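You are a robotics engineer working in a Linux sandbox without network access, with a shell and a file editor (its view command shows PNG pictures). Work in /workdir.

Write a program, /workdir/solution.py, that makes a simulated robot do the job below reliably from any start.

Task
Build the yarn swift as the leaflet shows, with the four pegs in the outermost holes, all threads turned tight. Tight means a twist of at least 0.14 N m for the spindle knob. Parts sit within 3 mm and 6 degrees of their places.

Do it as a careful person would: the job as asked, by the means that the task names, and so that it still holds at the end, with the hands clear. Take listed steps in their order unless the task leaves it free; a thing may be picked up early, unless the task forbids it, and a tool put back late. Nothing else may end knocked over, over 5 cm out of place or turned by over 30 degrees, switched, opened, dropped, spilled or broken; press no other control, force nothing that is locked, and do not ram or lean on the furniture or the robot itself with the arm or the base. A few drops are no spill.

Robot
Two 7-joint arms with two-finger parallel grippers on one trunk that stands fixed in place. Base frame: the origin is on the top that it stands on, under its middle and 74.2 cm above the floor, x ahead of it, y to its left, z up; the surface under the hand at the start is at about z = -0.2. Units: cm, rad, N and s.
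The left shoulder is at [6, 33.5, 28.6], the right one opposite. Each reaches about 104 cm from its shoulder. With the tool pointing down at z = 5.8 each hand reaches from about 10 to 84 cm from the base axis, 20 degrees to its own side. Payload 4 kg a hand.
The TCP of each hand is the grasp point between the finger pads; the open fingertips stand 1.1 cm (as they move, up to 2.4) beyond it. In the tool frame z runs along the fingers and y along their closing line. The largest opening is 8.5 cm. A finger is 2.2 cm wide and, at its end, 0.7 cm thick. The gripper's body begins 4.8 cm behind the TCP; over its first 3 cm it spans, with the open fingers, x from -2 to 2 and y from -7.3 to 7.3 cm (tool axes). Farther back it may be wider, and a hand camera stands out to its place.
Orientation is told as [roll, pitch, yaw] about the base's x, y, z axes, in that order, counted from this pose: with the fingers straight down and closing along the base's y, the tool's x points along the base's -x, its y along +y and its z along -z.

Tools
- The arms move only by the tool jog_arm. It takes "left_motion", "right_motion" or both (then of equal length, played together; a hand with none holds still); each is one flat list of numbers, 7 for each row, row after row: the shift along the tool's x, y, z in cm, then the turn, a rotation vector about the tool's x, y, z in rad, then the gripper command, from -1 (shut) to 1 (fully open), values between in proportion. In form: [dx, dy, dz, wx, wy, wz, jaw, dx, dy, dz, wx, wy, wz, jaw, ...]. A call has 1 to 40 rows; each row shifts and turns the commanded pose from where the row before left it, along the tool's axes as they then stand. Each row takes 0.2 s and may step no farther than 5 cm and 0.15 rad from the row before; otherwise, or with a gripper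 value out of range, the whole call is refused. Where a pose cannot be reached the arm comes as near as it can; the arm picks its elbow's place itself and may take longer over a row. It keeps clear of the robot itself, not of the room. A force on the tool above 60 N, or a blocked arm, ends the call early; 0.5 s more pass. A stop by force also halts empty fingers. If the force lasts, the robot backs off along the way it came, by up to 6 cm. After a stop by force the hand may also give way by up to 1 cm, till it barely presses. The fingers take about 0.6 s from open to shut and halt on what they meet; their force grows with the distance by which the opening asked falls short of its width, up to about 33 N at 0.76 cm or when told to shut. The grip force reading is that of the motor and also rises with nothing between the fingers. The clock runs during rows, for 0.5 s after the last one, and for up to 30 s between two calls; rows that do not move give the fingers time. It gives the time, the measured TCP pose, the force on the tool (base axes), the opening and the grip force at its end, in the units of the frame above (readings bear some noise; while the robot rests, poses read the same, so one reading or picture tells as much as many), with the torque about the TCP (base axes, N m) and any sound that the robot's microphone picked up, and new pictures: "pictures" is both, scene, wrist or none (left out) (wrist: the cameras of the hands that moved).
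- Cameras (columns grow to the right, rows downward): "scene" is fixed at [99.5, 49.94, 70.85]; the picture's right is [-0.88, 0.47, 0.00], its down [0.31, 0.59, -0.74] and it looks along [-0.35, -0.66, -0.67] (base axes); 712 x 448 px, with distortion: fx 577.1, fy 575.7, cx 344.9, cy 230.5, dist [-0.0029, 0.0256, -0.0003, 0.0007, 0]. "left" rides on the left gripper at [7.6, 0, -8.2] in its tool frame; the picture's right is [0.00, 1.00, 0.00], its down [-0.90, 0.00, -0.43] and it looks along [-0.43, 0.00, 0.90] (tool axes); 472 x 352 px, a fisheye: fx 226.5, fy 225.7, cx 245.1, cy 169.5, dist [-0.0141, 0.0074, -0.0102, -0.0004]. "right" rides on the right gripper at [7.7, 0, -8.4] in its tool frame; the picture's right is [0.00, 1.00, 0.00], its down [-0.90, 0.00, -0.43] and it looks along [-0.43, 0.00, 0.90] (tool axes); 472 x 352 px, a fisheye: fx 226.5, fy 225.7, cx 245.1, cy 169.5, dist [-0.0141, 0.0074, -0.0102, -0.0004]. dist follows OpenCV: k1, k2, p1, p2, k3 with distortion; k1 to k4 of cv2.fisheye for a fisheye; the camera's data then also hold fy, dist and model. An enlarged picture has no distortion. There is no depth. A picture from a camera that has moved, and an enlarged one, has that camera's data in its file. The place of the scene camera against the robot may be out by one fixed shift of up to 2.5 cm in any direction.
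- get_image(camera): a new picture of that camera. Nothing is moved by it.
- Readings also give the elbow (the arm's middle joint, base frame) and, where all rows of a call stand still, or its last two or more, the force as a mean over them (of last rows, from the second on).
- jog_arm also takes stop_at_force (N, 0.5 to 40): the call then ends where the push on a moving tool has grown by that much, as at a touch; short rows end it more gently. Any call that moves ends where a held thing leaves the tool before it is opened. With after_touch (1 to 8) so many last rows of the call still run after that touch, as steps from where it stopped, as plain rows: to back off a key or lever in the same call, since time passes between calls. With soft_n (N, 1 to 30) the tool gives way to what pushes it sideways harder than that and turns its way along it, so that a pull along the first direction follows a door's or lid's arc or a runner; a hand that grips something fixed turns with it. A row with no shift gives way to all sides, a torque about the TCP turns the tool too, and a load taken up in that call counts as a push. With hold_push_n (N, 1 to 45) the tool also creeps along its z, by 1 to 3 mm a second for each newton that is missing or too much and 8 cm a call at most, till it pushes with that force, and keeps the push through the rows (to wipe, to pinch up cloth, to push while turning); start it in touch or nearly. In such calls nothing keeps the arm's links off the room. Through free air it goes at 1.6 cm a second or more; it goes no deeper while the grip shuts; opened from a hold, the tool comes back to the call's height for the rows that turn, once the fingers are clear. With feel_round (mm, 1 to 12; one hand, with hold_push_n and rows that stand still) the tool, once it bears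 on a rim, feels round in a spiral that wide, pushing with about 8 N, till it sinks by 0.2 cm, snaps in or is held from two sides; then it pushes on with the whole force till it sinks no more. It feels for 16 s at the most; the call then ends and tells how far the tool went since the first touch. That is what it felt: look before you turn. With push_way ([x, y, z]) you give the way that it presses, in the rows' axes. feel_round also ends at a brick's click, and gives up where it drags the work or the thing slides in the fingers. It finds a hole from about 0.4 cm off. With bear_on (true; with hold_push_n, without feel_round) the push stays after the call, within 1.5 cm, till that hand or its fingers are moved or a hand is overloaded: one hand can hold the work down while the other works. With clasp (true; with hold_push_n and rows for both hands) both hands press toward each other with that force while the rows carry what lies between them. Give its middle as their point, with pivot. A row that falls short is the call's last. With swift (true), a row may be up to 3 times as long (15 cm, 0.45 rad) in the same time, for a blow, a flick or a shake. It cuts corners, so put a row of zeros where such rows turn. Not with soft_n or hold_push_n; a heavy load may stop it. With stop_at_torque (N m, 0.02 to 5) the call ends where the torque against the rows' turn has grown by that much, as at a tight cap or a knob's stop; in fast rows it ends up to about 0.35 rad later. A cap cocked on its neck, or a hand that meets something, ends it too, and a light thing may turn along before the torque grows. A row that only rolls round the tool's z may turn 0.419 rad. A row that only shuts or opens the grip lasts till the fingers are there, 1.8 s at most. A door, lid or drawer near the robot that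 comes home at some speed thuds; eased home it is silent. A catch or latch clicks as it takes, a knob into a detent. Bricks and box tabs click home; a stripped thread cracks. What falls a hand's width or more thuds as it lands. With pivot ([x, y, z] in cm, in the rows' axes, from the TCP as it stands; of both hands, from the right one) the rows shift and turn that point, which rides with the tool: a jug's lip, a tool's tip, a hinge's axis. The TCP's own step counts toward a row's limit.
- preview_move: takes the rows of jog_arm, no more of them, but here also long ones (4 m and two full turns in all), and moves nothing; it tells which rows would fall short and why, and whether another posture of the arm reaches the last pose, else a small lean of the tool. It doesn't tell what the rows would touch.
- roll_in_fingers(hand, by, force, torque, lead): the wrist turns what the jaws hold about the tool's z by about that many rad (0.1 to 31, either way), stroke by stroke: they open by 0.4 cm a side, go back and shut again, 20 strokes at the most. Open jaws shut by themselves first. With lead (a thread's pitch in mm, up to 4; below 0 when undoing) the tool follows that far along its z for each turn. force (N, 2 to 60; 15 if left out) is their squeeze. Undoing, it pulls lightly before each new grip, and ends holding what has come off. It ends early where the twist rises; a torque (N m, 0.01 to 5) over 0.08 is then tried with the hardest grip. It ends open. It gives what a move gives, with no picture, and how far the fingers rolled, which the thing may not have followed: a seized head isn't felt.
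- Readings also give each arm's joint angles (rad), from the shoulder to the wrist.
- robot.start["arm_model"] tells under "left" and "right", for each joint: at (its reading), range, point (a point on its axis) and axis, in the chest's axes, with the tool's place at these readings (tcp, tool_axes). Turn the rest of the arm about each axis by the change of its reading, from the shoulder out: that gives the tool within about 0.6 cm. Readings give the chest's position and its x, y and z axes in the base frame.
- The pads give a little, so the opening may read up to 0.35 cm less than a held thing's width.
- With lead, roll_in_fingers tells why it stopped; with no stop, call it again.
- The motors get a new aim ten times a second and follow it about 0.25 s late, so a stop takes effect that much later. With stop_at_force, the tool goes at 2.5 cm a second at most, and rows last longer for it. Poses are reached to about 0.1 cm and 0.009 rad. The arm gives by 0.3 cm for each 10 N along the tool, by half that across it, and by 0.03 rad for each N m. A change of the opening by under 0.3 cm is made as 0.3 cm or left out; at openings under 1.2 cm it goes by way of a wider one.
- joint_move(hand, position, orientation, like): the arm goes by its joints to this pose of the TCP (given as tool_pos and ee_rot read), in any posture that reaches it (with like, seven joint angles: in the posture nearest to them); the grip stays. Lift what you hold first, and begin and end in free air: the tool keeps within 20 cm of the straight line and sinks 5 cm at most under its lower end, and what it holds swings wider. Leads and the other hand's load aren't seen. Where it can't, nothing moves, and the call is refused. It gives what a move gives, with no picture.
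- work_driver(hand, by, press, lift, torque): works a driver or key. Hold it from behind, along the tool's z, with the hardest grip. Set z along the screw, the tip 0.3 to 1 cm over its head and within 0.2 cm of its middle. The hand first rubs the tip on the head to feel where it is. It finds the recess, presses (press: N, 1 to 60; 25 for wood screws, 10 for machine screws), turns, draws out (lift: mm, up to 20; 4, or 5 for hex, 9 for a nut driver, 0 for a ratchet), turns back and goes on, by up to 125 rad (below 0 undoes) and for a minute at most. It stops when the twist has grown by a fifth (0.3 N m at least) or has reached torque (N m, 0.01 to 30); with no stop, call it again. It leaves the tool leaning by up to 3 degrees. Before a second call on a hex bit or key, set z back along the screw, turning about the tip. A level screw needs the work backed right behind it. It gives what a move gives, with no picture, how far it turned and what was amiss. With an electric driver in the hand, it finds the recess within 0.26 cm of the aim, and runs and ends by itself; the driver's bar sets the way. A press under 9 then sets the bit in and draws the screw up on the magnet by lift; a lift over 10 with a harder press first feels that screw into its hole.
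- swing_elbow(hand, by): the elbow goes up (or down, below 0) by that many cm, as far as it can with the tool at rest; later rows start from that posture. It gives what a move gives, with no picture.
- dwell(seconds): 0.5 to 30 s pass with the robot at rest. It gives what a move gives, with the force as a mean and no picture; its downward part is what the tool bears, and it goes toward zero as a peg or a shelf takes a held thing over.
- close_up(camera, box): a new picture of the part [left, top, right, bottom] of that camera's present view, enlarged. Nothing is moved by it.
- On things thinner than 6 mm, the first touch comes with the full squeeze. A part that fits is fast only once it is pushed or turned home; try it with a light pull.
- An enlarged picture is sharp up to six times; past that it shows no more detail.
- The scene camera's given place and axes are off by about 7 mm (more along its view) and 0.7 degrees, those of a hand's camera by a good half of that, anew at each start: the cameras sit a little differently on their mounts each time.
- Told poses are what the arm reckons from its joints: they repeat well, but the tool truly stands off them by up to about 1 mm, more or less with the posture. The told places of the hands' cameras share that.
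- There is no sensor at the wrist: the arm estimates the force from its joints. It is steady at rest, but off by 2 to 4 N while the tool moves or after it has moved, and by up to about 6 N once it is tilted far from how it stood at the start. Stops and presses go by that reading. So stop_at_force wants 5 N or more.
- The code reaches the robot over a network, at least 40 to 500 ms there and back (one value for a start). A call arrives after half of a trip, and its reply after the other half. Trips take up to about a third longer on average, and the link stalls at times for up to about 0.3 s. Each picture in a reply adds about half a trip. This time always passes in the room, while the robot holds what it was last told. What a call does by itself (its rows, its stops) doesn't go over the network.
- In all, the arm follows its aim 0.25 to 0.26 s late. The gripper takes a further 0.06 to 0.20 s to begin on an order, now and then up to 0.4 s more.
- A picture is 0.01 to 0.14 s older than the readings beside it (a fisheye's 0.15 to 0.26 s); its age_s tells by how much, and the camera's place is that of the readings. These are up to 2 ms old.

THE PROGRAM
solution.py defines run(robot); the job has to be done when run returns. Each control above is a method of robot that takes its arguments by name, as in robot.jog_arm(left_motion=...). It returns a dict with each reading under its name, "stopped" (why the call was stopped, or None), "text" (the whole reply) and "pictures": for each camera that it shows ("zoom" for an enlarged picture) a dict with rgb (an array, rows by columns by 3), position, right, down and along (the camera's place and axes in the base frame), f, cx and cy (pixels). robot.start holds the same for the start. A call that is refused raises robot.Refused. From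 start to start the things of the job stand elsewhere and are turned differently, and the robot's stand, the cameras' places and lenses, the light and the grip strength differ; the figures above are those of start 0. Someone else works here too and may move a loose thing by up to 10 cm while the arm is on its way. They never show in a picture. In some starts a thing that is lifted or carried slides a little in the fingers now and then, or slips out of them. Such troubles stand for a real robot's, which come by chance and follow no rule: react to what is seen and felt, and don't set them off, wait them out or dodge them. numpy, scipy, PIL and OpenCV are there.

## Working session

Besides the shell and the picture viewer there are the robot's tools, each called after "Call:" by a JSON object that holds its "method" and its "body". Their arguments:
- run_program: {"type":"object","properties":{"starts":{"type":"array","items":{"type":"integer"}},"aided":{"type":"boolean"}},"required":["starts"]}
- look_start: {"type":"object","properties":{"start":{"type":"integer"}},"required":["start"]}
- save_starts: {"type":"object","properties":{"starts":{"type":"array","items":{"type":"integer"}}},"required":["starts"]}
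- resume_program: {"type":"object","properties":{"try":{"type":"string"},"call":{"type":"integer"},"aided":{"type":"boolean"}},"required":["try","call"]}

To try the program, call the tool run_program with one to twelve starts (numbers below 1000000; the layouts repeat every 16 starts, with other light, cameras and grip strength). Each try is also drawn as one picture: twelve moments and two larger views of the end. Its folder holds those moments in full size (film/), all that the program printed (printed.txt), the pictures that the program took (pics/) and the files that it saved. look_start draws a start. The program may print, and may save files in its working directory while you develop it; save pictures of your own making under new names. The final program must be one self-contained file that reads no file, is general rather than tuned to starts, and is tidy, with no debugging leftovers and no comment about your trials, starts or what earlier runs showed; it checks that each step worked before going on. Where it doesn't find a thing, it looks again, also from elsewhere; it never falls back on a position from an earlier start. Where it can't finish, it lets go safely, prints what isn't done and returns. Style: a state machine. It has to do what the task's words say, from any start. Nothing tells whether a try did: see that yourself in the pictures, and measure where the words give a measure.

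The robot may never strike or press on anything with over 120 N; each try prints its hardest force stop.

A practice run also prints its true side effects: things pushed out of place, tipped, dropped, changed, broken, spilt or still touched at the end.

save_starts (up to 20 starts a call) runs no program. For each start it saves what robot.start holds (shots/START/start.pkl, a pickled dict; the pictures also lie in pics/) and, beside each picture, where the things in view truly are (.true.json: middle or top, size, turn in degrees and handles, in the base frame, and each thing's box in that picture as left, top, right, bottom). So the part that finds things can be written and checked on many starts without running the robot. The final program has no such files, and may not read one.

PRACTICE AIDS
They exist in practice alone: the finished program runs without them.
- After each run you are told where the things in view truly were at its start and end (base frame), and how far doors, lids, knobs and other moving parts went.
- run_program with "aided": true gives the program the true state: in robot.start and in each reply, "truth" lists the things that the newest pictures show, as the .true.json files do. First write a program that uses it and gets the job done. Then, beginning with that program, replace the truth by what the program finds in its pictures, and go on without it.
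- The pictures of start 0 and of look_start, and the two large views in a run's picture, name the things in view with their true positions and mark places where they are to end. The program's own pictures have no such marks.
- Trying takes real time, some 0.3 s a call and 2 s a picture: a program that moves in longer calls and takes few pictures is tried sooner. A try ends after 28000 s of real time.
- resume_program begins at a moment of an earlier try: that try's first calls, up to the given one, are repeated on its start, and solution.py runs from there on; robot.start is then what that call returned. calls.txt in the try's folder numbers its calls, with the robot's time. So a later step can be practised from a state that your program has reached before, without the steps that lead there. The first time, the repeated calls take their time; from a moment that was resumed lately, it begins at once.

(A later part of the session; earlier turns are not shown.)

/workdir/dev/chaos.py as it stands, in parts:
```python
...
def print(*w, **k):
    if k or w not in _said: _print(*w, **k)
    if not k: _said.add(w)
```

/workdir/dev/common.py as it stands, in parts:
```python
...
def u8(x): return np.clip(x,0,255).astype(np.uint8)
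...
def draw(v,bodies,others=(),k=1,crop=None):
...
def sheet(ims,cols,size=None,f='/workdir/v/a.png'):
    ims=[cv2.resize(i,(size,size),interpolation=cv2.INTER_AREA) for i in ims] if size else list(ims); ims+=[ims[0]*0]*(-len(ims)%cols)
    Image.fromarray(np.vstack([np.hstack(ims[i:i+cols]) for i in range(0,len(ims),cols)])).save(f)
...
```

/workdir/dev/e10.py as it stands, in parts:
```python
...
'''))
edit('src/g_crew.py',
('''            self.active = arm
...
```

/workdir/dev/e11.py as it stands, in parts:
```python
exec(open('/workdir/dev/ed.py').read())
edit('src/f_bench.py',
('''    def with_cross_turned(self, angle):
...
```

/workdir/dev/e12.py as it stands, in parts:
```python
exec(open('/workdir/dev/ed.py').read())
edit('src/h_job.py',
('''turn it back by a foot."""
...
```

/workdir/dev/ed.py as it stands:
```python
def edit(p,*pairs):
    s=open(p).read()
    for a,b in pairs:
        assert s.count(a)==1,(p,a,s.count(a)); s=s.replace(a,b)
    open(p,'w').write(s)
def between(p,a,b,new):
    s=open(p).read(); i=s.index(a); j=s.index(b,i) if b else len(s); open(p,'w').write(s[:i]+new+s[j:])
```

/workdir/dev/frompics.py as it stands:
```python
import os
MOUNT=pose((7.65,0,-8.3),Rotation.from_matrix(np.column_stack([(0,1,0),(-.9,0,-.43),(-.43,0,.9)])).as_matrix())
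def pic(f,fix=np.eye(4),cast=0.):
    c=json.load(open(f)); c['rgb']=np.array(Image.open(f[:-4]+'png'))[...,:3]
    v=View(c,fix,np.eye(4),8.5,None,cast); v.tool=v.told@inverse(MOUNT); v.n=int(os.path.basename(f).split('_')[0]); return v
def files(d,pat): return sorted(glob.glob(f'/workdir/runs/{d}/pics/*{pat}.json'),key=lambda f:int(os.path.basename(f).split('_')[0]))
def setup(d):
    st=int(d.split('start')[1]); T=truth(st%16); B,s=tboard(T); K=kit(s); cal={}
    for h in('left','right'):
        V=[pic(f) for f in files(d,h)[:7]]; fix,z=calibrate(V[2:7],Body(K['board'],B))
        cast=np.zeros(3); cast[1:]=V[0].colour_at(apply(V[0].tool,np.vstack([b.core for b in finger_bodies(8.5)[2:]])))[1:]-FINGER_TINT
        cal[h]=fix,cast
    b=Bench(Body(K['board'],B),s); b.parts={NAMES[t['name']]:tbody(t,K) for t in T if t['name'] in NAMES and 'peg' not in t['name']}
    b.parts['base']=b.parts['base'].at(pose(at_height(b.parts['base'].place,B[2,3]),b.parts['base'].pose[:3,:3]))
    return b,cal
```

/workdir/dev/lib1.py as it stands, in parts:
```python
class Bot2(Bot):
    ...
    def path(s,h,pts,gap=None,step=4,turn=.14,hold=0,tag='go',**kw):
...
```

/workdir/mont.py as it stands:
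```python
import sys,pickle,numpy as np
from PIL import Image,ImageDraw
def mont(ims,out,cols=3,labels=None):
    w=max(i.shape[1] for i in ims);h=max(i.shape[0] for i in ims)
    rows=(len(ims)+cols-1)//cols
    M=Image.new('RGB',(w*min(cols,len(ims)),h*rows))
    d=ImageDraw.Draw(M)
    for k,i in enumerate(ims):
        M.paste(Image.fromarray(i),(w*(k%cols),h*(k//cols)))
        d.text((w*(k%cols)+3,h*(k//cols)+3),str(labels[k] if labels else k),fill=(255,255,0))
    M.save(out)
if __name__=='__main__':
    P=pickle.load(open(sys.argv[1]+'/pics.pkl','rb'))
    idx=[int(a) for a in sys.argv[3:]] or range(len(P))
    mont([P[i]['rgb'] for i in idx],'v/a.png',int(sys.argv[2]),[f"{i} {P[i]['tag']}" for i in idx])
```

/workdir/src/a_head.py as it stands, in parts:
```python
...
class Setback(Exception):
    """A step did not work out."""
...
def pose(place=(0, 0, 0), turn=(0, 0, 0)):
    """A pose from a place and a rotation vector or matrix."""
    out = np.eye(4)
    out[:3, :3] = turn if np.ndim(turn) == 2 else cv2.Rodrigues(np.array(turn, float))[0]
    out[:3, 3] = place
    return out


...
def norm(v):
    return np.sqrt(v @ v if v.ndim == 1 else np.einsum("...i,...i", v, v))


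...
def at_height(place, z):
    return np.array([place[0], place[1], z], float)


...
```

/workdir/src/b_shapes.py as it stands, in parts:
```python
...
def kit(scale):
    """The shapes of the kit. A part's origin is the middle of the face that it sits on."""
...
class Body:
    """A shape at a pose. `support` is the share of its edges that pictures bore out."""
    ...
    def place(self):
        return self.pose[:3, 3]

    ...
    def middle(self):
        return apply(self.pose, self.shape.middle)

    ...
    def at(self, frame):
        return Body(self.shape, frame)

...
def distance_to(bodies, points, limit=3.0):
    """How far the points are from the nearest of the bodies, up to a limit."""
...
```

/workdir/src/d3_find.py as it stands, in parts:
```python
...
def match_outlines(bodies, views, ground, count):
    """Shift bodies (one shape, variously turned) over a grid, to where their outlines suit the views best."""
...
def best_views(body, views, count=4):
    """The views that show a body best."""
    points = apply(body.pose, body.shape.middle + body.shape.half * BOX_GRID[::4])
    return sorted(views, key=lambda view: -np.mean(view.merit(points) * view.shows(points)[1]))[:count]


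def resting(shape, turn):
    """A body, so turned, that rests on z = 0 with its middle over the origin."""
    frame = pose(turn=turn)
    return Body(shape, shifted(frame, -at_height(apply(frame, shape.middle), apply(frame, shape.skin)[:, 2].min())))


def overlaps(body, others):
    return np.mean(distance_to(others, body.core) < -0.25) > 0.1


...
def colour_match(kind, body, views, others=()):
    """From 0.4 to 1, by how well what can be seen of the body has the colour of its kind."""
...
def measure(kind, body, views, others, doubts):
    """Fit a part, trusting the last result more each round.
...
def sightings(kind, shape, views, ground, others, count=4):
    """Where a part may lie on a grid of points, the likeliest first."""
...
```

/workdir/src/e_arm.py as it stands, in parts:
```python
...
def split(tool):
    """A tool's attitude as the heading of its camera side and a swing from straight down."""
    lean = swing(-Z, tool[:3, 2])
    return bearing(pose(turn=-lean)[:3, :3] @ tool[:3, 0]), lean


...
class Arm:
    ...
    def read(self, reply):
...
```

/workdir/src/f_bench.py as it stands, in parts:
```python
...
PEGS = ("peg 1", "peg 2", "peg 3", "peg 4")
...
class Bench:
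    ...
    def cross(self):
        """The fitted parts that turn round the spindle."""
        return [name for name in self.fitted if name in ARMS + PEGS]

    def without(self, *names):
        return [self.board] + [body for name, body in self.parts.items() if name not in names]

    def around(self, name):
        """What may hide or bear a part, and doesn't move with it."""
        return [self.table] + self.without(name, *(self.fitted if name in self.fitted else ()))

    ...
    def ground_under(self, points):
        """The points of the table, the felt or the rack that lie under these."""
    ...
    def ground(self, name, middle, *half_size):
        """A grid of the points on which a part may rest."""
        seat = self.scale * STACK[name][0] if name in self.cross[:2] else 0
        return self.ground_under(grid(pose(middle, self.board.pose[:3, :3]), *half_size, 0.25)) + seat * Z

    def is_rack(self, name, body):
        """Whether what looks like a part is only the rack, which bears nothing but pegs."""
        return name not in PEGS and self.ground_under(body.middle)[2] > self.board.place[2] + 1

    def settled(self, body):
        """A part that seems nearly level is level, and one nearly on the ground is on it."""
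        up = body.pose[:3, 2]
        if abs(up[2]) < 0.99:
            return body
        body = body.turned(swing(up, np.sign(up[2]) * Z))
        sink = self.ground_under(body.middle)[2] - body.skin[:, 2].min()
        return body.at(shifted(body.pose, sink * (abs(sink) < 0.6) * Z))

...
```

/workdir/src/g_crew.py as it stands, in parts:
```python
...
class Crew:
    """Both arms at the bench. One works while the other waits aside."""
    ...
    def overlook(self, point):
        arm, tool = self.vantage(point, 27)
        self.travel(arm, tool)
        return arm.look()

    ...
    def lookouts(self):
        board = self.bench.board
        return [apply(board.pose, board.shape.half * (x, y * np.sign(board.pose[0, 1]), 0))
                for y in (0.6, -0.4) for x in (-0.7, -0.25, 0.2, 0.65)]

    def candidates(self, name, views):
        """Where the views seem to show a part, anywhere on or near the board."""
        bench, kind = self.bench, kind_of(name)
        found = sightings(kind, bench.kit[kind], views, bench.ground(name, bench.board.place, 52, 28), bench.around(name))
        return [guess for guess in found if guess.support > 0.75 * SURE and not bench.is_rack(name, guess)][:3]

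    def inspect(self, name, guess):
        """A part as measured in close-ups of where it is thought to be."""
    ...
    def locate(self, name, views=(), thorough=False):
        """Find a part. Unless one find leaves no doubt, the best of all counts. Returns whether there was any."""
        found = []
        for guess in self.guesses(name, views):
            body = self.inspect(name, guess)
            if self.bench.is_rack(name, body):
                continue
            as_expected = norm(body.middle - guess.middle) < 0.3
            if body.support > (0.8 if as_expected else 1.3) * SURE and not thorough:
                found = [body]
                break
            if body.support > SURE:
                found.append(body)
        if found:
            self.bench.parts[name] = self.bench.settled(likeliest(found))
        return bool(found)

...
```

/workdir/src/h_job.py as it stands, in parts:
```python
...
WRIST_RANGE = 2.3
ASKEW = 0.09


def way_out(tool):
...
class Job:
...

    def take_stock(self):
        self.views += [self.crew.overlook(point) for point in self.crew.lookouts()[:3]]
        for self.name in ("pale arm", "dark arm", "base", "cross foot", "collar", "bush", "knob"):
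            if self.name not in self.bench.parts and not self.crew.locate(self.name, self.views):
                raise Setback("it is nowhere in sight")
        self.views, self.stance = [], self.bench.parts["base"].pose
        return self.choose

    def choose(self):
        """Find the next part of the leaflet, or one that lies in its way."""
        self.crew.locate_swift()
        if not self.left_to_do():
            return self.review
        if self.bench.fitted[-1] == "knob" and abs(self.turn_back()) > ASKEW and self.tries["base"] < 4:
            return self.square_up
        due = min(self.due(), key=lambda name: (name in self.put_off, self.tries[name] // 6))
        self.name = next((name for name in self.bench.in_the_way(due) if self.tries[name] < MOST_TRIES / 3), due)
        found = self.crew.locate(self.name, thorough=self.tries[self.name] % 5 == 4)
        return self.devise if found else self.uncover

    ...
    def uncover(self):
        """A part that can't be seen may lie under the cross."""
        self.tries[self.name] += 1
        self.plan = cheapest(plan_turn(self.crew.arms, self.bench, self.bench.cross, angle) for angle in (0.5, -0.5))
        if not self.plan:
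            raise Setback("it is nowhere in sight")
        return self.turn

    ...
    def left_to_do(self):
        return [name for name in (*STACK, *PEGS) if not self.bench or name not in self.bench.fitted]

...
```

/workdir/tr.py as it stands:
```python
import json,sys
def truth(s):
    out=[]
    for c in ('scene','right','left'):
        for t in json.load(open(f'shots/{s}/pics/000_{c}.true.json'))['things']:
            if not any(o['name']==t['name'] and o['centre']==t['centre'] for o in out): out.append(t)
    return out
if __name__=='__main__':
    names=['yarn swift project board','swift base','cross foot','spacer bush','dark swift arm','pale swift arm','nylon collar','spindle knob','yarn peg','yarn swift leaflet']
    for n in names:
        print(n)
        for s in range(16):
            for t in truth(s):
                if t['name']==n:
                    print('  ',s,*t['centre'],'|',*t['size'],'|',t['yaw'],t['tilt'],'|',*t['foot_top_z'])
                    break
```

View /workdir/v/a.png

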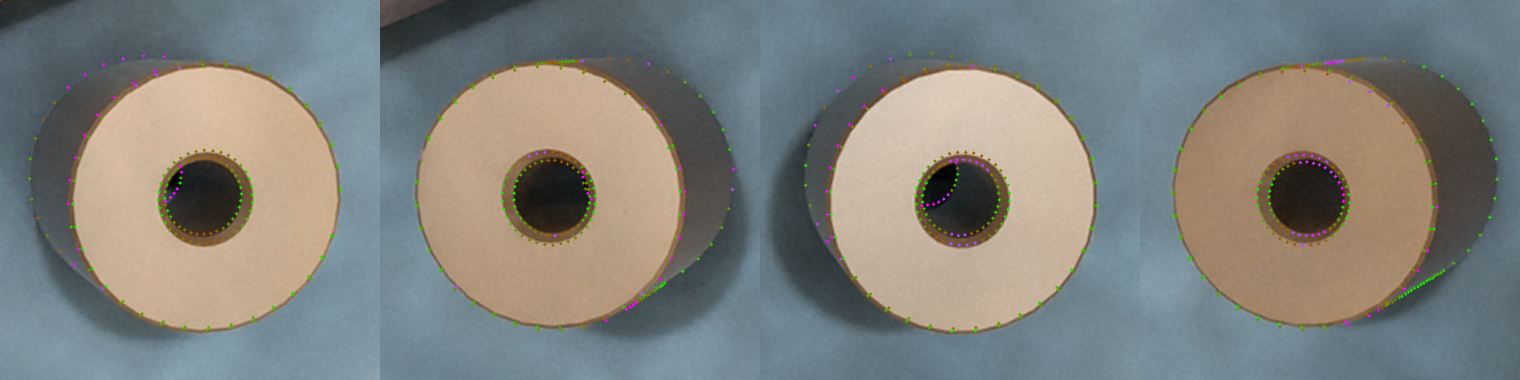

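```bash
cd /workdir && cat > /tmp/t9.py <<'EOF'
import sys,os; sys.path.insert(0,'/workdir/dev')
exec(open('/workdir/dev/common.py').read()); exec(open('/workdir/dev/frompics.py').read())
d='067_start574'
out=[]
for f in files(d,'zoom'):
    v=pic(f)
    if v.n<125 or v.n>880:
        ray=v.pose[:3,:3]@np.r_[(236-v.centre)/v.focal,1]; p=v.pose[:3,3]+ray*(1.8-v.pose[2,3])/ray[2]
        out.append(f"{v.n}:({p[0]:.0f},{p[1]:.0f}) z{v.pose[2,3]:.1f} f{v.focal[0]:.0f}")
print(*out,sep=' | ')
print([os.path.basename(f)[:-5] for f in files(d,'t') if 40<int(os.path.basename(f).split('_')[0])<160])
sheet([u8(pic(f).rgb) for f in files(d,'zoom')[:20]],5,300)
EOF
python3 /tmp/t9.py
```

```text
47:(44,-32) z26.8 f244 | 49:(48,-30) z26.9 f242 | 52:(51,-32) z26.8 f243 | 54:(55,-30) z26.7 f242 | 57:(58,0) z27.4 f297 | 59:(57,5) z27.4 f294 | 62:(66,-37) z23.9 f290 | 64:(70,-35) z23.9 f294 | 67:(63,-27) z20.4 f1099 | 69:(64,-26) z20.4 f1061 | 72:(63,-27) z19.3 f1000 | 74:(63,-26) z19.4 f961 | 80:(78,-48) z18.4 f1003 | 82:(78,-48) z18.4 f944 | 84:(79,-49) z18.2 f930 | 87:(79,-49) z18.2 f898 | 89:(78,-46) z18.9 f950 | 91:(79,-46) z19.0 f946 | 96:(63,-27) z19.1 f989 | 98:(63,-26) z19.2 f987 | 101:(62,-14) z20.1 f1015 | 103:(62,-13) z20.2 f1004 | 110:(41,-12) z21.6 f1151 | 112:(41,-12) z21.5 f1203 | 115:(47,20) z23.0 f1166 | 117:(46,21) z23.0 f1163 | 119:(43,-15) z17.9 f982 | 121:(43,-15) z17.9 f1075 | 124:(41,-13) z20.7 f1080 | 882:(73,-27) z19.4 f938 | 884:(59,2) z27.3 f350 | 886:(56,3) z27.2 f339 | 889:(67,-38) z23.9 f258 | 891:(68,-33) z23.9 f252 | 900:(56,3) z21.3 f412 | 902:(56,2) z21.3 f422 | 906:(56,3) z18.4 f467 | 911:(59,-2) z23.8 f241 | 913:(58,7) z23.8 f237 | 915:(59,0) z27.2 f293 | 917:(58,5) z27.3 f289 | 921:(76,-48) z18.4 f940 | 923:(76,-47) z18.3 f906 | 928:(79,-32) z18.4 f1017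 | 930:(79,-32) z18.4 f990 | 934:(69,-1) z20.3 f955 | 936:(68,0) z20.3 f934 | 938:(55,-4) z19.1 f930 | 940:(54,-4) z19.0 f904 | 945:(63,-28) z19.5 f976 | 947:(63,-27) z19.6 f955 | 951:(54,-32) z19.9 f926 | 953:(53,-31) z20.0 f895 | 955:(47,-31) z20.0 f961 | 957:(46,-32) z20.0 f938 | 961:(61,-1) z18.8 f941 | 963:(61,-1) z19.0 f906 | 972:(39,-12) z21.4 f1225 | 974:(39,-12) z21.4 f1190 | 976:(38,-15) z22.8 f1252 | 978:(38,-14) z22.8 f1236 | 984:(57,1) z27.2 f342 | 986:(60,2) z27.3 f334 | 989:(76,-48) z18.2 f968 | 991:(76,-47) z18.2 f934 | 996:(63,-27) z19.1 f977 | 998:(63,-26) z19.0 f942 | 1000:(64,-29) z20.3 f1062 | 1002:(63,-28) z20.3 f1038 | 1006:(61,-1) z20.3 f918 | 1008:(60,-0) z20.3 f903 | 1010:(61,4) z19.8 f1028 | 1013:(60,4) z19.7 f989 | 1017:(47,-0) z20.2 f1049 | 1019:(47,1) z20.3 f1051 | 1030:(58,29) z18.1 f940 | 1032:(58,29) z18.1 f926 | 1034:(69,20) z25.0 f1196 | 1036:(70,21) z25.0 f1196 | 1038:(69,22) z25.0 f1164 | 1040:(70,23) z24.9 f1148
['041_right', '044_right', '076_right', '094_right', '105_right', '108_right', '128_right', '131_right', '133_right', '145_left', '147_left', '151_right', '153_right', '155_right']
```

View /workdir/v/a.png

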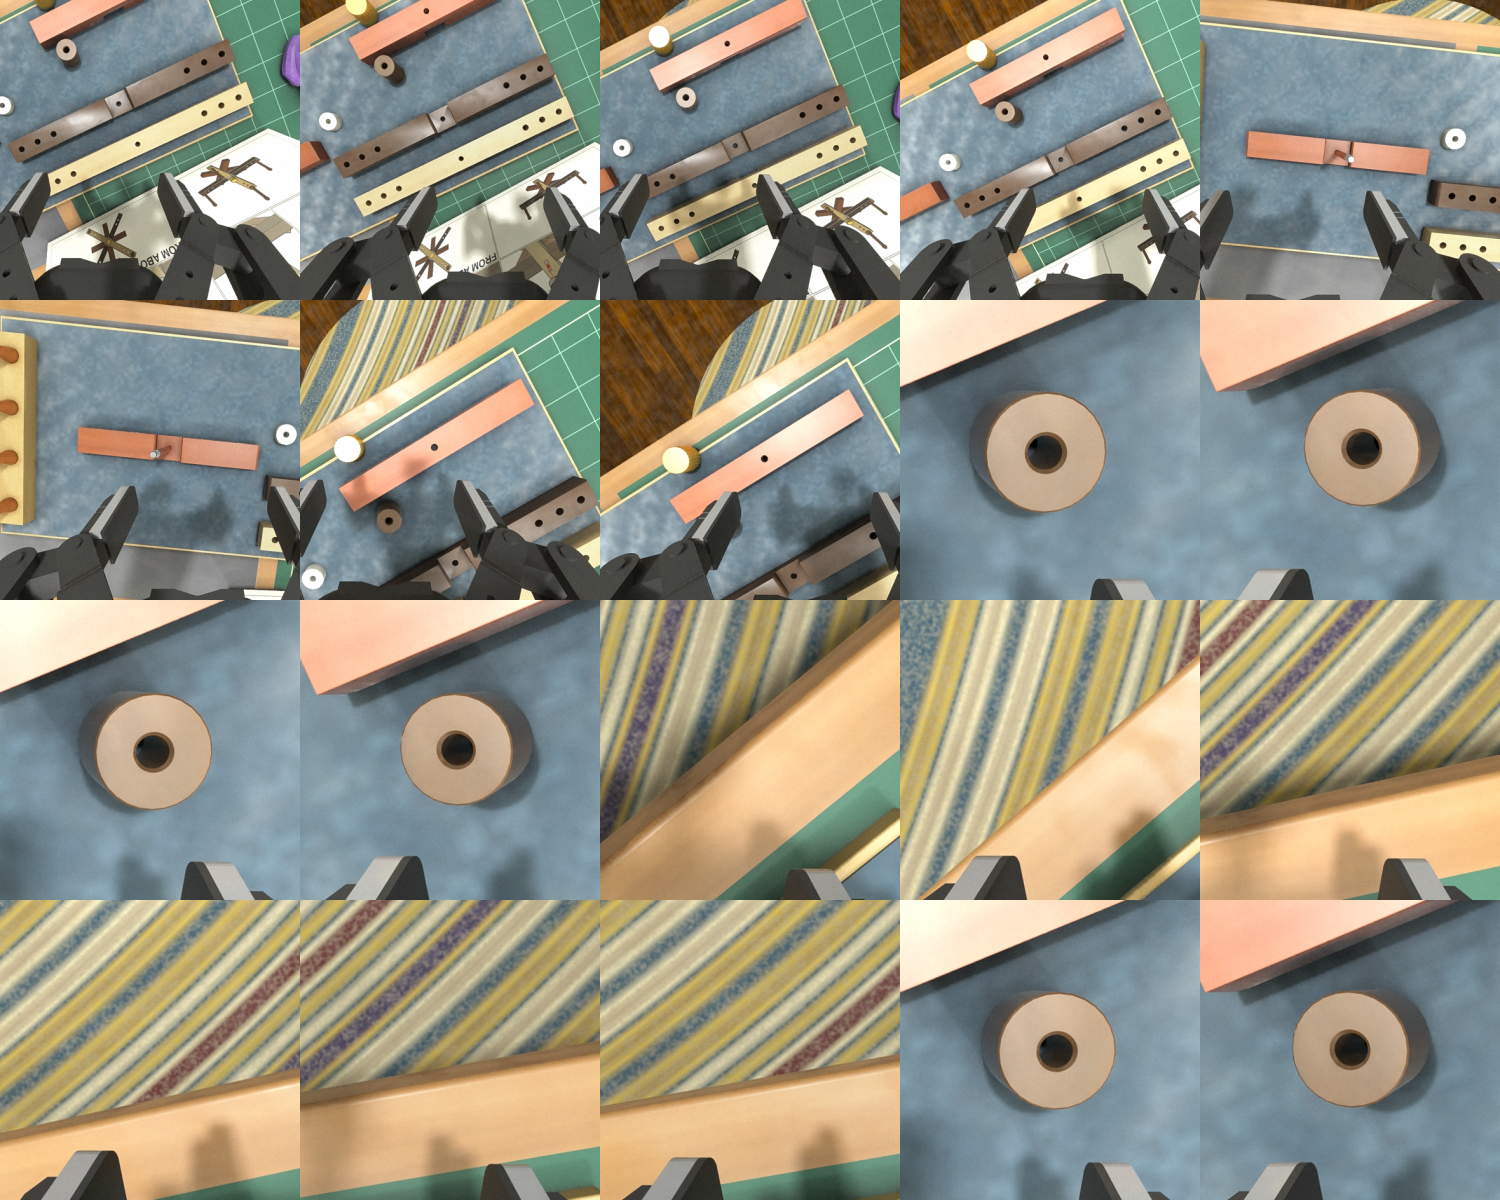

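```bash
cd /workdir && cat > /tmp/t10.py <<'EOF'
import sys,os; sys.path.insert(0,'/workdir/dev')
exec(open('/workdir/dev/common.py').read()); exec(open('/workdir/dev/frompics.py').read())
d='067_start574'; b,cal=setup(d); true=dict(b.parts)
for n in('bush','collar','knob'): b.parts.pop(n)
c=Crew.__new__(Crew); c.bench=b
V=[v for h in cal for v in(pic(f,*cal[h]) for f in files(d,h)[:12]) if v.n<46]
G=c.candidates('collar',V); print('collar candidates',[(g.middle,round(g.support,2)) for g in G])
c.close_ups=lambda body:[pic(f'runs/{d}/pics/{n:03d}_zoom.json',*cal['right']) for n in (67,69)]
x=c.inspect('collar',Body(b.kit['collar'],pose((63.5,-27.4,2.4))))
print('gap to all else',distance_to([b.table]+b.without(),x.skin).min())
print('bush candidates',[(g.middle,round(g.support,2)) for g in c.candidates('bush',V)])
b.parts['collar']=x; c.inspect('bush',true['bush'])
EOF
python3 /tmp/t10.py; cat src/b_shapes.py | sed -n 1,200p
```

```text
calib 840 [ 0.217 -0.335 -0.405] [  0.396  -3.322 -10.356] 0.5835726427558849 0.05296255521840543
calib 492 [ 0.476 -0.239 -0.012] [ 2.371 -3.637  3.443] 0.42442137661576973 0.022491813051988885
collar candidates [(array([ 63.518, -27.407,   2.871]), np.float64(0.45)), (array([ 63.52 , -27.409,   2.871]), np.float64(0.45)), (array([ 61.325, -14.111,   1.043]), np.float64(0.42))]
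inspect collar [ 63.5   -27.4     2.871] 0.0 -> [ 63.481 -27.427   3.078] 0.27 0.37
gap to all else 1.011463289637038
bush candidates [(array([ 63.514, -27.353,   1.784]), np.float64(0.48)), (array([ 63.514, -27.353,   1.784]), np.float64(0.48))]
inspect bush [ 63.5 -27.3   2. ] 0.0 -> [ 63.501 -27.43    1.938] 0.02 0.15
# ---------------------------------------------------------------- shapes

BOX_GRID = np.array(list(product(np.linspace(-1, 1, 5), repeat=3)))


def line(a, b, spacing=0.3):
    """An edge as rows of point and direction."""
    a, b = np.array([a, b], float)
    count = int(norm(b - a) / spacing) + 1
    points = a + np.outer((np.arange(count) + 0.5) / count, b - a)
    return np.c_[points, np.tile(unit(b - a), (count, 1))]


def ring(centre, radius, count=36):
    angles = np.arange(count) * 2 * np.pi / count
    return np.c_[centre + radius * compass(angles), compass(angles + np.pi / 2)]


def rectangle(left, right, half_width, z, spacing=0.3):
    corners = [(left, -half_width, z), (right, -half_width, z),
               (right, half_width, z), (left, half_width, z)]
    return np.vstack([line(corners[i - 1], corners[i], spacing) for i in range(4)])


def box_distance(points, middle, half):
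    out = np.abs(points - middle) - half
    inside = np.maximum(np.maximum(out[..., 0], out[..., 1]), out[..., 2])
    return norm(np.maximum(out, 0)) + np.minimum(inside, 0)


def box_skin(middle, half, spacing=1.0):
    """Points all over the faces of a box."""
    points = np.array(list(product(*[np.linspace(-1, 1, int(2 * h / spacing) + 2) for h in half])))
    return middle + half * points[np.abs(points).max(1) == 1]


class Shape:
    """A solid within a box (`middle`, `half`), with points all over its `skin`.

    It tells its edges as seen from an eye, and its distance from points (below 0 inside).
    `flutes` is how far its true edges stray from those.
    """

    flutes = 0.0

    @cached_property
    def core(self):
        """Points well inside."""
        points = self.middle + 0.7 * self.half * BOX_GRID
        return points[self.distance(points) < 0]


class Turned(Shape):
    """A solid of revolution about z. Its profile is a closed loop of (radius, height)."""

    def __init__(self, scale, *profile, flutes=0.0):
        self.profile, self.flutes = scale * np.array(profile, float), flutes
        self.radius, self.top = self.profile.max(0)
        self.bottom = self.profile[:, 1].min()
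        self.middle = Z * (self.top + self.bottom) / 2
        self.half = np.array([self.radius, self.radius, (self.top - self.bottom) / 2])
        slopes = np.array([bearing(b - a) for a, b in self.walls()])
        sharp = wrap(slopes - np.roll(slopes, 1)) > 0.4
        self.rings = np.vstack([ring(z * Z, r) for r, z in self.profile[sharp] if r > 0])
        self.skin = np.vstack([ring(z * Z, r, 8)[:, :3] for a, b in self.walls()
                               for r, z in np.linspace(a, b, int(norm(b - a)) + 2)])

    def walls(self):
        return zip(self.profile, np.roll(self.profile, -1, axis=0))

    def edges(self, eye):
        found = [self.rings]
        for (r0, z0), (r1, z1) in self.walls():
            if z1 - z0 < 0.25:
                continue
            cosine = (r0 + (r1 - r0) * (eye[2] - z0) / (z1 - z0)) / (norm(eye[:2]) + 1e-9)
            if abs(cosine) < 0.95:
                for out in compass(bearing(eye) + np.arccos(cosine) * np.array([-1, 1])):
                    found.append(line(r0 * out + z0 * Z, r1 * out + z1 * Z, 0.12))
        return np.vstack(found)

    def distance(self, points):
        at = np.c_[norm(points[:, :2]) + 1e-6, points[:, 2]]
        nearest, inside = np.full(len(at), np.inf), np.zeros(len(at), bool)
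        for a, b in self.walls():
            if a[0] > 0 or b[0] > 0:
                share = np.clip((at - a) @ (b - a) / norm(b - a) ** 2, 0, 1)
                nearest = np.minimum(nearest, norm(at - a - np.outer(share, b - a)))
            if a[1] != b[1]:
                crossing = a[0] + (at[:, 1] - a[1]) * (b[0] - a[0]) / (b[1] - a[1])
                inside ^= ((a[1] > at[:, 1]) != (b[1] > at[:, 1])) & (at[:, 0] < crossing)
        return np.where(inside, -nearest, nearest)


class Bar(Shape):
    """A bar along x, with holes (place, radius) and a half-lap notch above (1) or below (-1)."""

    def __init__(self, scale, length, notch, holes):
        self.half = scale * np.array([length / 2, 1.8, 1.0])
        self.middle, self.bottom, self.top = scale * Z, 0.0, 2.0 * scale
        self.notch, self.holes = notch, scale * np.reshape(holes, (-1, 2))
        self.lap, self.mouth = 1.84 * scale, 2.04 * scale
        self.skin = box_skin(self.middle, self.half)
        self.skin = self.skin[self.distance(self.skin) < 0.01]
        end, side, mid = self.half
        cut_face, whole_face = mid + notch * mid, mid - notch * mid
        found = [rectangle(-end, end, side, whole_face), rectangle(-self.lap, self.lap, side, mid),
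                 rectangle(-end, -self.mouth, side, cut_face), rectangle(self.mouth, end, side, cut_face)]
        for place, radius in self.holes:
            for z in (whole_face, cut_face if place else mid):
                found.append(ring(place * X + z * Z, radius))
        self.lines = np.vstack(found)
        for (x, z), sign, y in product(((end, whole_face), (self.lap, mid)), (-1, 1), (-side, side)):
            found.append(line((sign * x, y, z), (sign * x, y, cut_face), 0.1))
        self.lines_from_side = np.vstack(found)

    def edges(self, eye):
        return self.lines_from_side if abs(eye[1]) > 1.5 * abs(eye[2]) else self.lines

    def distance(self, points):
        lap = box_distance(points, self.middle * (1 + self.notch), (self.lap, 9, self.half[2]))
        out = np.maximum(box_distance(points, self.middle, self.half), -lap)
        for place, radius in self.holes:
            out = np.maximum(out, radius - np.hypot(points[:, 0] - place, points[:, 1]))
        return out


class Block(Shape):
    """A plain box whose top face has an outline, and a rim inside that if given."""

    def __init__(self, scale, length, width, bottom, top, rim=0.0):
        self.bottom, self.top = scale * bottom, scale * top
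        self.middle = Z * (self.top + self.bottom) / 2
        self.half = scale * np.array([length, width, top - bottom]) / 2
        self.skin = self.middle + self.half * BOX_GRID
        x, y, _ = self.half
        self.lines = np.vstack([rectangle(inset - x, x - inset, y - inset, self.top, x / 60 + 0.2)
                                for inset in {0.0, rim * scale}])

    def edges(self, eye):
        return self.lines

    def distance(self, points):
        return box_distance(points, self.middle, self.half)


class Group(Shape):
    """Bodies that move as one."""

    def __init__(self, *bodies):
        self.bodies = bodies
        self.skin = np.vstack([body.skin for body in bodies])
        self.half = np.ptp(self.skin, axis=0) / 2
        self.middle = self.skin.min(0) + self.half

    def edges(self, eye):
        return np.vstack([body.edges(eye) for body in self.bodies])

    def distance(self, points):
        return np.min([body.distance(points) for body in self.bodies], axis=0)


def kit(scale):
    """The shapes of the kit. A part's origin is the middle of the face that it sits on."""
    bore = [(0, 0.45)]
    holes = bore + [(side * place, 0.5) for side in (-1, 1) for place in (12, 15, 18)]

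    def sleeve(radius, height):
        return Turned(scale, (0.55, 0), (radius, 0), (radius, height - 0.04), (radius - 0.04, height),
                      (0.55, height), (0.45, height - 0.1), (0.45, 0.1))

    rack = Body(Block(scale, 3.6, 27, 0, 2), pose(37.25 * scale * X))
    spindle = Turned(scale, (0, 1), (0.4, 1), (0.4, 9.1), (0.295, 9.2), (0, 9.2))
    return {
        "board": Group(Body(Block(scale, 82, 33, -1, 0, rim=0.4), pose()), rack),
        "base": Group(Body(Bar(scale, 26, 1, []), pose()), Body(spindle, pose())),
        "spindle": spindle,
        "cross foot": Bar(scale, 26, -1, bore),
        "dark arm": Bar(scale, 40, 1, holes),
        "pale arm": Bar(scale, 40, -1, holes),
        "bush": sleeve(1.59, 2.8),
        "collar": sleeve(1.49, 1.0),
        "knob": Turned(scale, (0.52, 0), (1.68, 0), (1.645, 2.2), (0, 2.2), (0, 1.6), (0.45, 1.6), flutes=0.035),
        "peg": Turned(scale, (0, -1.6), (0.37, -1.6), (0.47, -1.5), (0.47, 0), (1.1, 0), (1.1, 0.4),
                      (0.7, 1.25), (0.7, 8.0), (1.1, 8.5), (0.95, 9.08), (0.5, 9.6), (0, 9.6)),
    }


@dataclass(eq=False)
class Body:
    """A shape at a pose. `support` is the share of its edges that pictures bore out."""
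    shape: object
    pose: np.ndarray
    support: float = 0.0
    growth: float = 1.0

    @property
    def place(self):
        return self.pose[:3, 3]
```

```bash
cd /workdir && cat > /tmp/e4.py <<'EOF'
import sys; sys.path.insert(0,'dev')
from ed import *
between('src/f_bench.py','    def is_rack(self','    def settled(self','''    def is_mistaken(self, name, body):
        """Whether what looks like a part is only the rack, or a seeming collar in mid-air the bush's shining top."""
        if name == "collar" and norm((body.middle - self.axis)[:2]) > 2:
            if distance_to(self.around(name), body.skin - 0.7 * Z).min() > 0:
                return True
        return name not in PEGS and self.ground_under(body.middle)[2] > self.board.place[2] + 1

''')
edit('src/g_crew.py',('not bench.is_rack(name, guess)','not bench.is_mistaken(name, guess)'),('self.bench.is_rack(name, body)','self.bench.is_mistaken(name, body)'))
between('src/h_job.py','    def take_stock(self','    def choose(self','''    def take_stock(self):
        """Find the parts. A missing one may have been taken for its like, so next time it is sought first."""
        self.views += [self.crew.overlook(point) for point in self.crew.lookouts()[:3]]
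        for group in LOOK_ALIKES:
            for self.name in sorted(group, key=lambda name: -self.tries[name]):
                if self.name not in self.bench.parts and not self.crew.locate(self.name, self.views):
                    self.bench.parts = {name: body for name, body in self.bench.parts.items() if name not in group}
                    raise Setback("it is nowhere in sight")
        self.views, self.tries, self.stance = [], Counter(), self.bench.parts["base"].pose
        return self.choose

''')
edit('src/h_job.py',('''ASKEW = 0.09
''','''ASKEW = 0.09
LOOK_ALIKES = (("pale arm", "dark arm"), ("base",), ("cross foot",), ("collar", "bush", "knob"))
'''),('''        """A part that can't be seen may lie under the cross."""
        self.tries[self.name] += 1
''','''        """A part that isn't found may lie where another one was, or under the cross."""
        self.tries[self.name] += 1
        for name in self.left_to_do():
            if name not in (self.name, *PEGS):
                self.crew.locate(name)
'''))
EOF
python3 /tmp/e4.py; grep -n is_rack src/*; grep -n "def distance_to" -A12 src/b_shapes.py; python3 /tmp/t10.py | head -3
cat > /tmp/t11.py <<'EOF'
import sys,os; sys.path.insert(0,'/workdir/dev')
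exec(open('/workdir/dev/common.py').read()); exec(open('/workdir/dev/frompics.py').read())
note=lambda *w:None
runs=[os.path.basename(d) for d in sorted(glob.glob('/workdir/runs/06[1267]_*'))][int(sys.argv[1])::2]
for d in runs:
    b,cal=setup(d); true=dict(b.parts); b.parts={}; c=Crew.__new__(Crew); c.bench=b
    z=pic(files(d,'zoom')[0]).n
    V=[v for h in cal for v in(pic(f,*cal[h]) for f in files(d,h)[:12]) if v.n<z]; out=[]
    for n in("pale arm","dark arm","base","cross foot","collar","bush","knob"):
        G=c.candidates(n,V); good=[g.support for g in G if norm((g.middle-true[n].middle)[:2])<1.5]; bad=[g.support for g in G if norm((g.middle-true[n].middle)[:2])>=1.5]
        g,w=max(good,default=0),max(bad,default=0)
        out.append(f"{n[:4]} {g:.2f}"+(f"/{w:.2f}" if w else '')+('!!' if w>=g else '')); b.parts[n]=true[n] if not good else b.settled(max((x for x in G if x.support==g),key=lambda x:x.support))
    print(d[-3:],*out,flush=True)
EOF
export OMP_NUM_THREADS=1 OPENBLAS_NUM_THREADS=1; time (python3 /tmp/t11.py 0 > /tmp/o0 2>&1 & python3 /tmp/t11.py 1 > /tmp/o1 2>&1; wait); cat /tmp/o0 /tmp/o1 | sort
```

```text
237:def distance_to(bodies, points, limit=3.0):
238-    """How far the points are from the nearest of the bodies, up to a limit."""
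239-    out = np.full(points.shape[:-1], limit)
240-    low, high = points.reshape(-1, 3).min(0) - limit, points.reshape(-1, 3).max(0) + limit
241-    for body in bodies:
242-        half = np.abs(body.pose[:3, :3]) @ body.shape.half
243-        if np.all(body.middle + half > low) and np.all(body.middle - half < high):
244-            out = np.minimum(out, body.distance(points))
245-    return out
246-
247-
248-def fingertip(gap):
249-    """How far the fingertips stand beyond the TCP."""
calib 840 [ 0.217 -0.335 -0.405] [  0.396  -3.322 -10.356] 0.5835726427558849 0.05296255521840543
calib 492 [ 0.476 -0.239 -0.012] [ 2.371 -3.637  3.443] 0.42442137661576973 0.022491813051988885
collar candidates [(array([ 61.325, -14.111,   1.043]), np.float64(0.42)), (array([ 61.325, -14.112,   1.044]), np.float64(0.42))]
Still running in the background as job /tmp/bash_jobs.1000/abff5cf4475c (pid 22088).
```

```bash
cd /workdir; J=/tmp/bash_jobs.1000/abff5cf4475c; for i in $(seq 110); do [ -f $J/rc ] && break; sleep 5; done; cat $J/rc; cat /tmp/o0 /tmp/o1 | sort
```

```text
0
515 pale 0.57/0.38 dark 0.52/0.31 base 0.53/0.29 cros 0.59 coll 0.53 bush 0.53 knob 0.55
516 pale 0.54/0.38 dark 0.50/0.32 base 0.45/0.25 cros 0.49 coll 0.49 bush 0.54 knob 0.52
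517 pale 0.54/0.39 dark 0.53/0.32 base 0.49/0.28 cros 0.55 coll 0.50 bush 0.51 knob 0.46
518 pale 0.52/0.36 dark 0.51/0.30 base 0.43/0.26 cros 0.53 coll 0.47 bush 0.54 knob 0.49
519 pale 0.40/0.26 dark 0.43/0.26 base 0.56 cros 0.41 coll 0.43 bush 0.43 knob 0.45
520 pale 0.54/0.37 dark 0.46/0.30 base 0.49 cros 0.46/0.30 coll 0.46 bush 0.47 knob 0.53
521 pale 0.48/0.35 dark 0.49/0.31 base 0.50/0.24 cros 0.41 coll 0.34 bush 0.59/0.23 knob 0.39
522 pale 0.61/0.42 dark 0.58/0.37 base 0.47/0.27 cros 0.60 coll 0.45 bush 0.55 knob 0.55
523 pale 0.46/0.30 dark 0.41/0.30 base 0.52/0.23 cros 0.45 coll 0.40 bush 0.44 knob 0.55
524 pale 0.61/0.41 dark 0.55/0.33 base 0.43 cros 0.58 coll 0.45 bush 0.48 knob 0.56
525 pale 0.51/0.36 dark 0.49/0.29 base 0.53/0.31 cros 0.57 coll 0.40 bush 0.40 knob 0.58
526 pale 0.51/0.35 dark 0.46/0.30 base 0.50/0.26 cros 0.57 coll 0.46 bush 0.57 knob 0.46
527 pale 0.43/0.30 dark 0.39/0.27 base 0.46/0.25 cros 0.48 coll 0.42 bush 0.48 knob 0.54
528 pale 0.58/0.41 dark 0.43/0.32 base 0.48 cros 0.55 coll 0.52 bush 0.49 knob 0.57
529 pale 0.50/0.35 dark 0.49/0.28 base 0.49 cros 0.40 coll 0.50 bush 0.55 knob 0.38
530 pale 0.62/0.43 dark 0.49/0.32 base 0.46/0.29 cros 0.66/0.26 coll 0.49 bush 0.60 knob 0.58
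535 pale 0.53/0.37 dark 0.46/0.31 base 0.50/0.24 cros 0.48 coll 0.50 bush 0.56 knob 0.51
536 pale 0.57/0.40 dark 0.53/0.32 base 0.49 cros 0.47/0.31 coll 0.47 bush 0.43 knob 0.55
537 pale 0.52/0.42 dark 0.54/0.35 base 0.51/0.27 cros 0.55 coll 0.44 bush 0.56 knob 0.50
540 pale 0.50/0.35 dark 0.43/0.26 base 0.49/0.23 cros 0.49 coll 0.44 bush 0.46 knob 0.54
541 pale 0.61/0.42 dark 0.52/0.31 base 0.49/0.32 cros 0.61 coll 0.38 bush 0.45 knob 0.58
544 pale 0.57/0.40 dark 0.43/0.34 base 0.49/0.24 cros 0.54 coll 0.47 bush 0.43/0.23 knob 0.56
545 pale 0.49/0.34 dark 0.50/0.26 base 0.50 cros 0.40 coll 0.47 bush 0.53 knob 0.30
546 pale 0.55/0.38 dark 0.46/0.29 base 0.44/0.27 cros 0.55 coll 0.43 bush 0.50 knob 0.56
560 pale 0.58/0.42 dark 0.52/0.35 base 0.50/0.23 cros 0.56 coll 0.47 bush 0.49/0.24 knob 0.58
561 pale 0.49/0.34 dark 0.46/0.28 base 0.49 cros 0.38/0.26 coll 0.45 bush 0.49 knob 0.36
562 pale 0.60/0.42 dark 0.48/0.31 base 0.43/0.30 cros 0.63 coll 0.44 bush 0.56 knob 0.59
563 pale 0.52/0.36 dark 0.46/0.29 base 0.43/0.24 cros 0.47 coll 0.48 bush 0.43 knob 0.47
564 pale 0.53/0.35 dark 0.49/0.30 base 0.50/0.27 cros 0.52 coll 0.41 bush 0.54 knob 0.53
565 pale 0.44/0.31 dark 0.46/0.28 base 0.45/0.26 cros 0.51 coll 0.44 bush 0.48 knob 0.50
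566 pale 0.50/0.35 dark 0.51/0.29 base 0.50/0.29 cros 0.58 coll 0.49 bush 0.58 knob 0.49
567 pale 0.55/0.37 dark 0.51/0.32 base 0.51/0.27 cros 0.52 coll 0.49 bush 0.59 knob 0.47
568 pale 0.63/0.43 dark 0.59/0.34 base 0.47 cros 0.58/0.30 coll 0.48 bush 0.51 knob 0.57
569 pale 0.60/0.42 dark 0.58/0.36 base 0.52/0.26 cros 0.61 coll 0.44 bush 0.55 knob 0.43
570 pale 0.55/0.39 dark 0.54/0.35 base 0.50/0.29 cros 0.56 coll 0.47 bush 0.52 knob 0.50
571 pale 0.62/0.40 dark 0.48/0.33 base 0.50/0.28 cros 0.60 coll 0.52 bush 0.58 knob 0.58
572 pale 0.56/0.38 dark 0.48/0.30 base 0.45 cros 0.57 coll 0.46 bush 0.40 knob 0.54
573 pale 0.46/0.31 dark 0.43/0.26 base 0.52/0.29 cros 0.54 coll 0.39 bush 0.00!! knob 0.56
574 pale 0.57/0.38 dark 0.58/0.30 base 0.46/0.24 cros 0.44 coll 0.42 bush 0.48 knob 0.48
575 pale 0.64/0.45 dark 0.59/0.39 base 0.49/0.29 cros 0.61 coll 0.57 bush 0.56 knob 0.59
576 pale 0.51/0.36 dark 0.46/0.30 base 0.47 cros 0.52 coll 0.46 bush 0.45 knob 0.58
577 pale 0.53/0.38 dark 0.52/0.30 base 0.50 cros 0.45 coll 0.49 bush 0.60 knob 0.34
578 pale 0.60/0.39 dark 0.45/0.30 base 0.45/0.32 cros 0.63 coll 0.46 bush 0.60 knob 0.57
579 pale 0.53/0.36 dark 0.49/0.32 base 0.48/0.27 cros 0.53 coll 0.49 bush 0.49 knob 0.54
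580 pale 0.54/0.38 dark 0.52/0.33 base 0.50/0.26 cros 0.53/0.35 coll 0.46 bush 0.55 knob 0.52
581 pale 0.54/0.37 dark 0.47/0.30 base 0.45/0.26 cros 0.50/0.23 coll 0.43 bush 0.44 knob 0.43
582 pale 0.56/0.37 dark 0.55/0.30 base 0.46/0.23 cros 0.44 coll 0.49 bush 0.47 knob 0.39
583 pale 0.41/0.28 dark 0.49/0.30 base 0.46/0.24 cros 0.50/0.25 coll 0.51 bush 0.54 knob 0.40
```

```bash
cd /workdir && cat > /tmp/t12.py <<'EOF'
import sys,os; sys.path.insert(0,'/workdir/dev')
exec(open('/workdir/dev/common.py').read()); exec(open('/workdir/dev/frompics.py').read())
d='067_start573'; b,cal=setup(d); P=np.array([75.4,-10.2,1.0])
for n in('bush','knob'): b.parts.pop(n)
c=Crew.__new__(Crew); c.bench=b
A=sorted([pic(f,*cal[h]) for h in cal for f in files(d,h)[:30]],key=lambda v:v.n); print([v.n for v in A]); oth=b.around('bush')
Z2=[pic(f'runs/{d}/pics/{n:03d}_zoom.json',*cal['right']) for n in (137,139)]
x=sightings('bush',b.kit['bush'],Z2,b.ground('bush',P,6,6),oth,2)[0]; print(x.middle,x.support)
V=[v for v in A if v.n<46]; BV=best_views(x,V); print([v.n for v in BV]); m=measure('bush',x,BV,oth,(.6,.3)); print('from truth',m.middle,m.support,colour_match('bush',m,BV))
shape=b.kit['bush']; rolled=resting(shape,np.pi/2*X); bodies=[rolled.at(pose(turn=y*Z)@rolled.pose) for y in np.arange(0,2*np.pi,.45/shape.half.max())]
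G=[Body(shape,f,s) for _,f,s in match_outlines(bodies,V,b.ground('bush',b.board.place,52,28),200)]
print([(i,g.middle,round(g.support,2),round(colour_match('bush',g,best_views(g,V,2)),2)) for i,g in enumerate(G) if norm(g.middle-P)<2])
G=[g for g in G[:60] if not overlaps(g,oth)]; G.sort(key=lambda g:-g.support*colour_match('bush',g,best_views(g,V,2))); print([(g.middle.round(0),round(g.support,2)) for g in G[:8]])
print([(g.middle.round(1),round(g.support,2)) for g in sightings('bush',shape,V,b.ground('bush',b.board.place,52,28),oth)[:5]])
sheet([draw(v,[m],k=4,crop=380) for v in BV],4,380)
EOF
python3 /tmp/t12.py | sed 's/np.float64//g;s/array//g'
```

```text
calib 940 [ 0.131 -0.244 -0.188] [-2.924  3.35  -2.602] 0.4539993886144321 0.028403439315181966
calib 502 [ 0.183 -0.374  0.747] [5.131 1.188 0.539] 0.40294873611050597 0.030878747395239436
[0, 0, 3, 6, 10, 13, 15, 18, 20, 24, 27, 29, 32, 34, 37, 39, 42, 70, 89, 102, 110, 113, 119, 122, 124, 129, 131, 133, 158, 191, 228, 247, 277, 300, 322, 352, 385, 409, 575, 605, 635, 664]
[ 75.738 -10.711   0.95 ] 0.32794979029787724
[39, 32, 37, 29]
from truth [ 75.706 -10.196  -0.185] 0.08585866933195181 0.9856844283501023
[(52, ([ 74.829, -10.362,   1.049]), (0.16), (1.0))]
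[(([70., 36.,  4.]), (0.23)), (([66., 36.,  4.]), (0.24)), (([75., -7.,  1.]), (0.24)), (([74., 40.,  1.]), (0.18)), (([60., 36.,  4.]), (0.19)), (([68., 36.,  4.]), (0.17)), (([48., 36.,  4.]), (0.17)), (([ 74., -14.,   1.]), (0.2))]
[(([70.6, 35.4,  3.4]), (0.2)), (([70.6, 35.4,  3.4]), (0.2)), (([64.2, 36. ,  2.9]), (0.16)), (([47.4, 36.3,  3.7]), (0.15)), (([64.3, 36. ,  2.9]), (0.15))]
```

View /workdir/v/a.png

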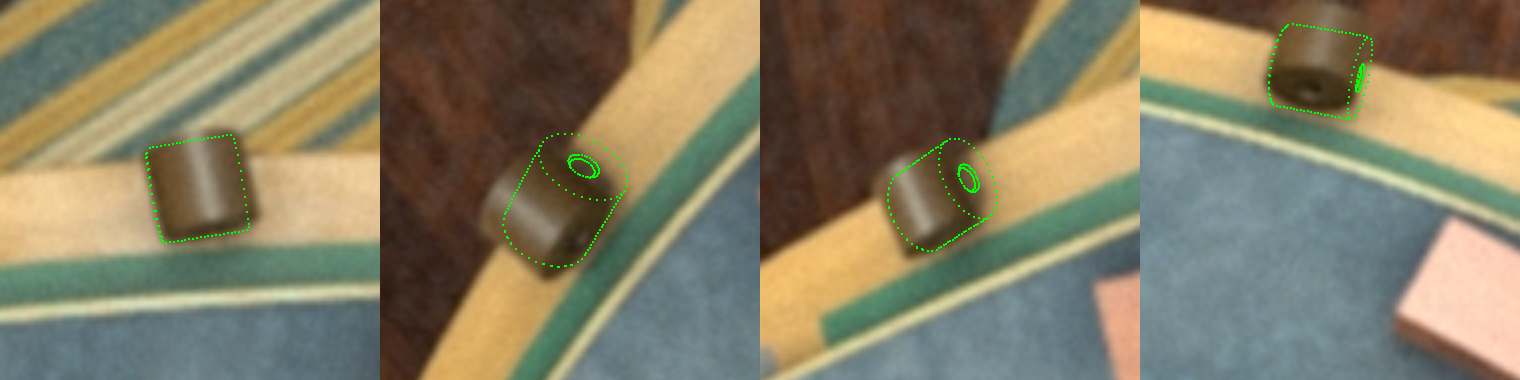

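```bash
cd /workdir && ls runs/067_start573/pics | grep -E "^1(2|3|5)[0-9]_(left|right).png" | tr '\n' ' '; cat > /tmp/t13.py <<'EOF'
import sys,os; sys.path.insert(0,'/workdir/dev')
exec(open('/workdir/dev/common.py').read()); exec(open('/workdir/dev/frompics.py').read())
note=lambda *w:None
print([t for t in truth(13) if 'bush' in t['name']])
d='067_start573'; b,cal=setup(d); P=np.array([75.4,-10.2,1.0])
for n in('bush','knob'): b.parts.pop(n)
A=sorted([pic(f,*cal[h]) for h in cal for f in files(d,h)[:30]],key=lambda v:v.n); oth=b.around('bush')
r=resting(b.kit['bush'],np.pi/2*X); t=r.at(pose(at_height(P,P[2]-1.48),np.radians(-83)*Z)@r.pose)
for h in cal:
  for pr in((137,139),(186,188)):
    Z2=[pic(f'runs/{d}/pics/{n:03d}_zoom.json',*cal[h]) for n in pr]
    x=sightings('bush',b.kit['bush'],Z2,b.ground('bush',P,6,6),oth,2)[0]; m=measure('bush',t,Z2,oth,(.5,.3)); print(h,pr,x.middle,x.pose[:3,2],round(x.support,2),'| true',m.middle,m.pose[:3,2],round(m.support,2))
V=[v for v in A if v.n<46]; BV=best_views(t,V); m=measure('bush',t,BV,oth,(.6,.3)); print('from truth',m.middle,m.support,colour_match('bush',m,BV))
sheet([draw(v,[m],k=4,crop=380) for v in BV],4,380)
EOF
python3 /tmp/t13.py
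```

```text
122_left.png 124_left.png 129_left.png 131_left.png 133_left.png 158_right.png [{'name': 'spacer bush', 'centre': [75.4, -10.2, 1.0], 'size': [3.0, 2.8, 2.6], 'yaw': -83.0, 'tilt': 90, 'foot_top_z': [-0.9, 2.8], 'box': [361, 295, 376, 311]}]
left (137, 139) [ 75.494 -10.239   1.157] [0.993 0.119 0.002] 0.67 | true [ 75.491 -10.24    1.145] [-0.993 -0.119  0.001] 0.66
left (186, 188) [ 75.153 -13.138   0.379] [0.038 0.998 0.044] 0.2 | true [ 75.314 -10.358   1.889] [-0.992 -0.123  0.006] 0.53
right (137, 139) [ 75.738 -10.711   0.95 ] [-0.122  0.985 -0.122] 0.33 | true [ 75.688 -10.612   0.262] [-0.993 -0.116 -0.005] 0.29
right (186, 188) [ 75.45  -10.229   0.937] [-0.993 -0.121 -0.006] 0.59 | true [ 75.45  -10.229   0.937] [-0.993 -0.121 -0.006] 0.59
from truth [ 75.561 -10.176   0.917] 0.3346589927081203 0.9518092903987085
```

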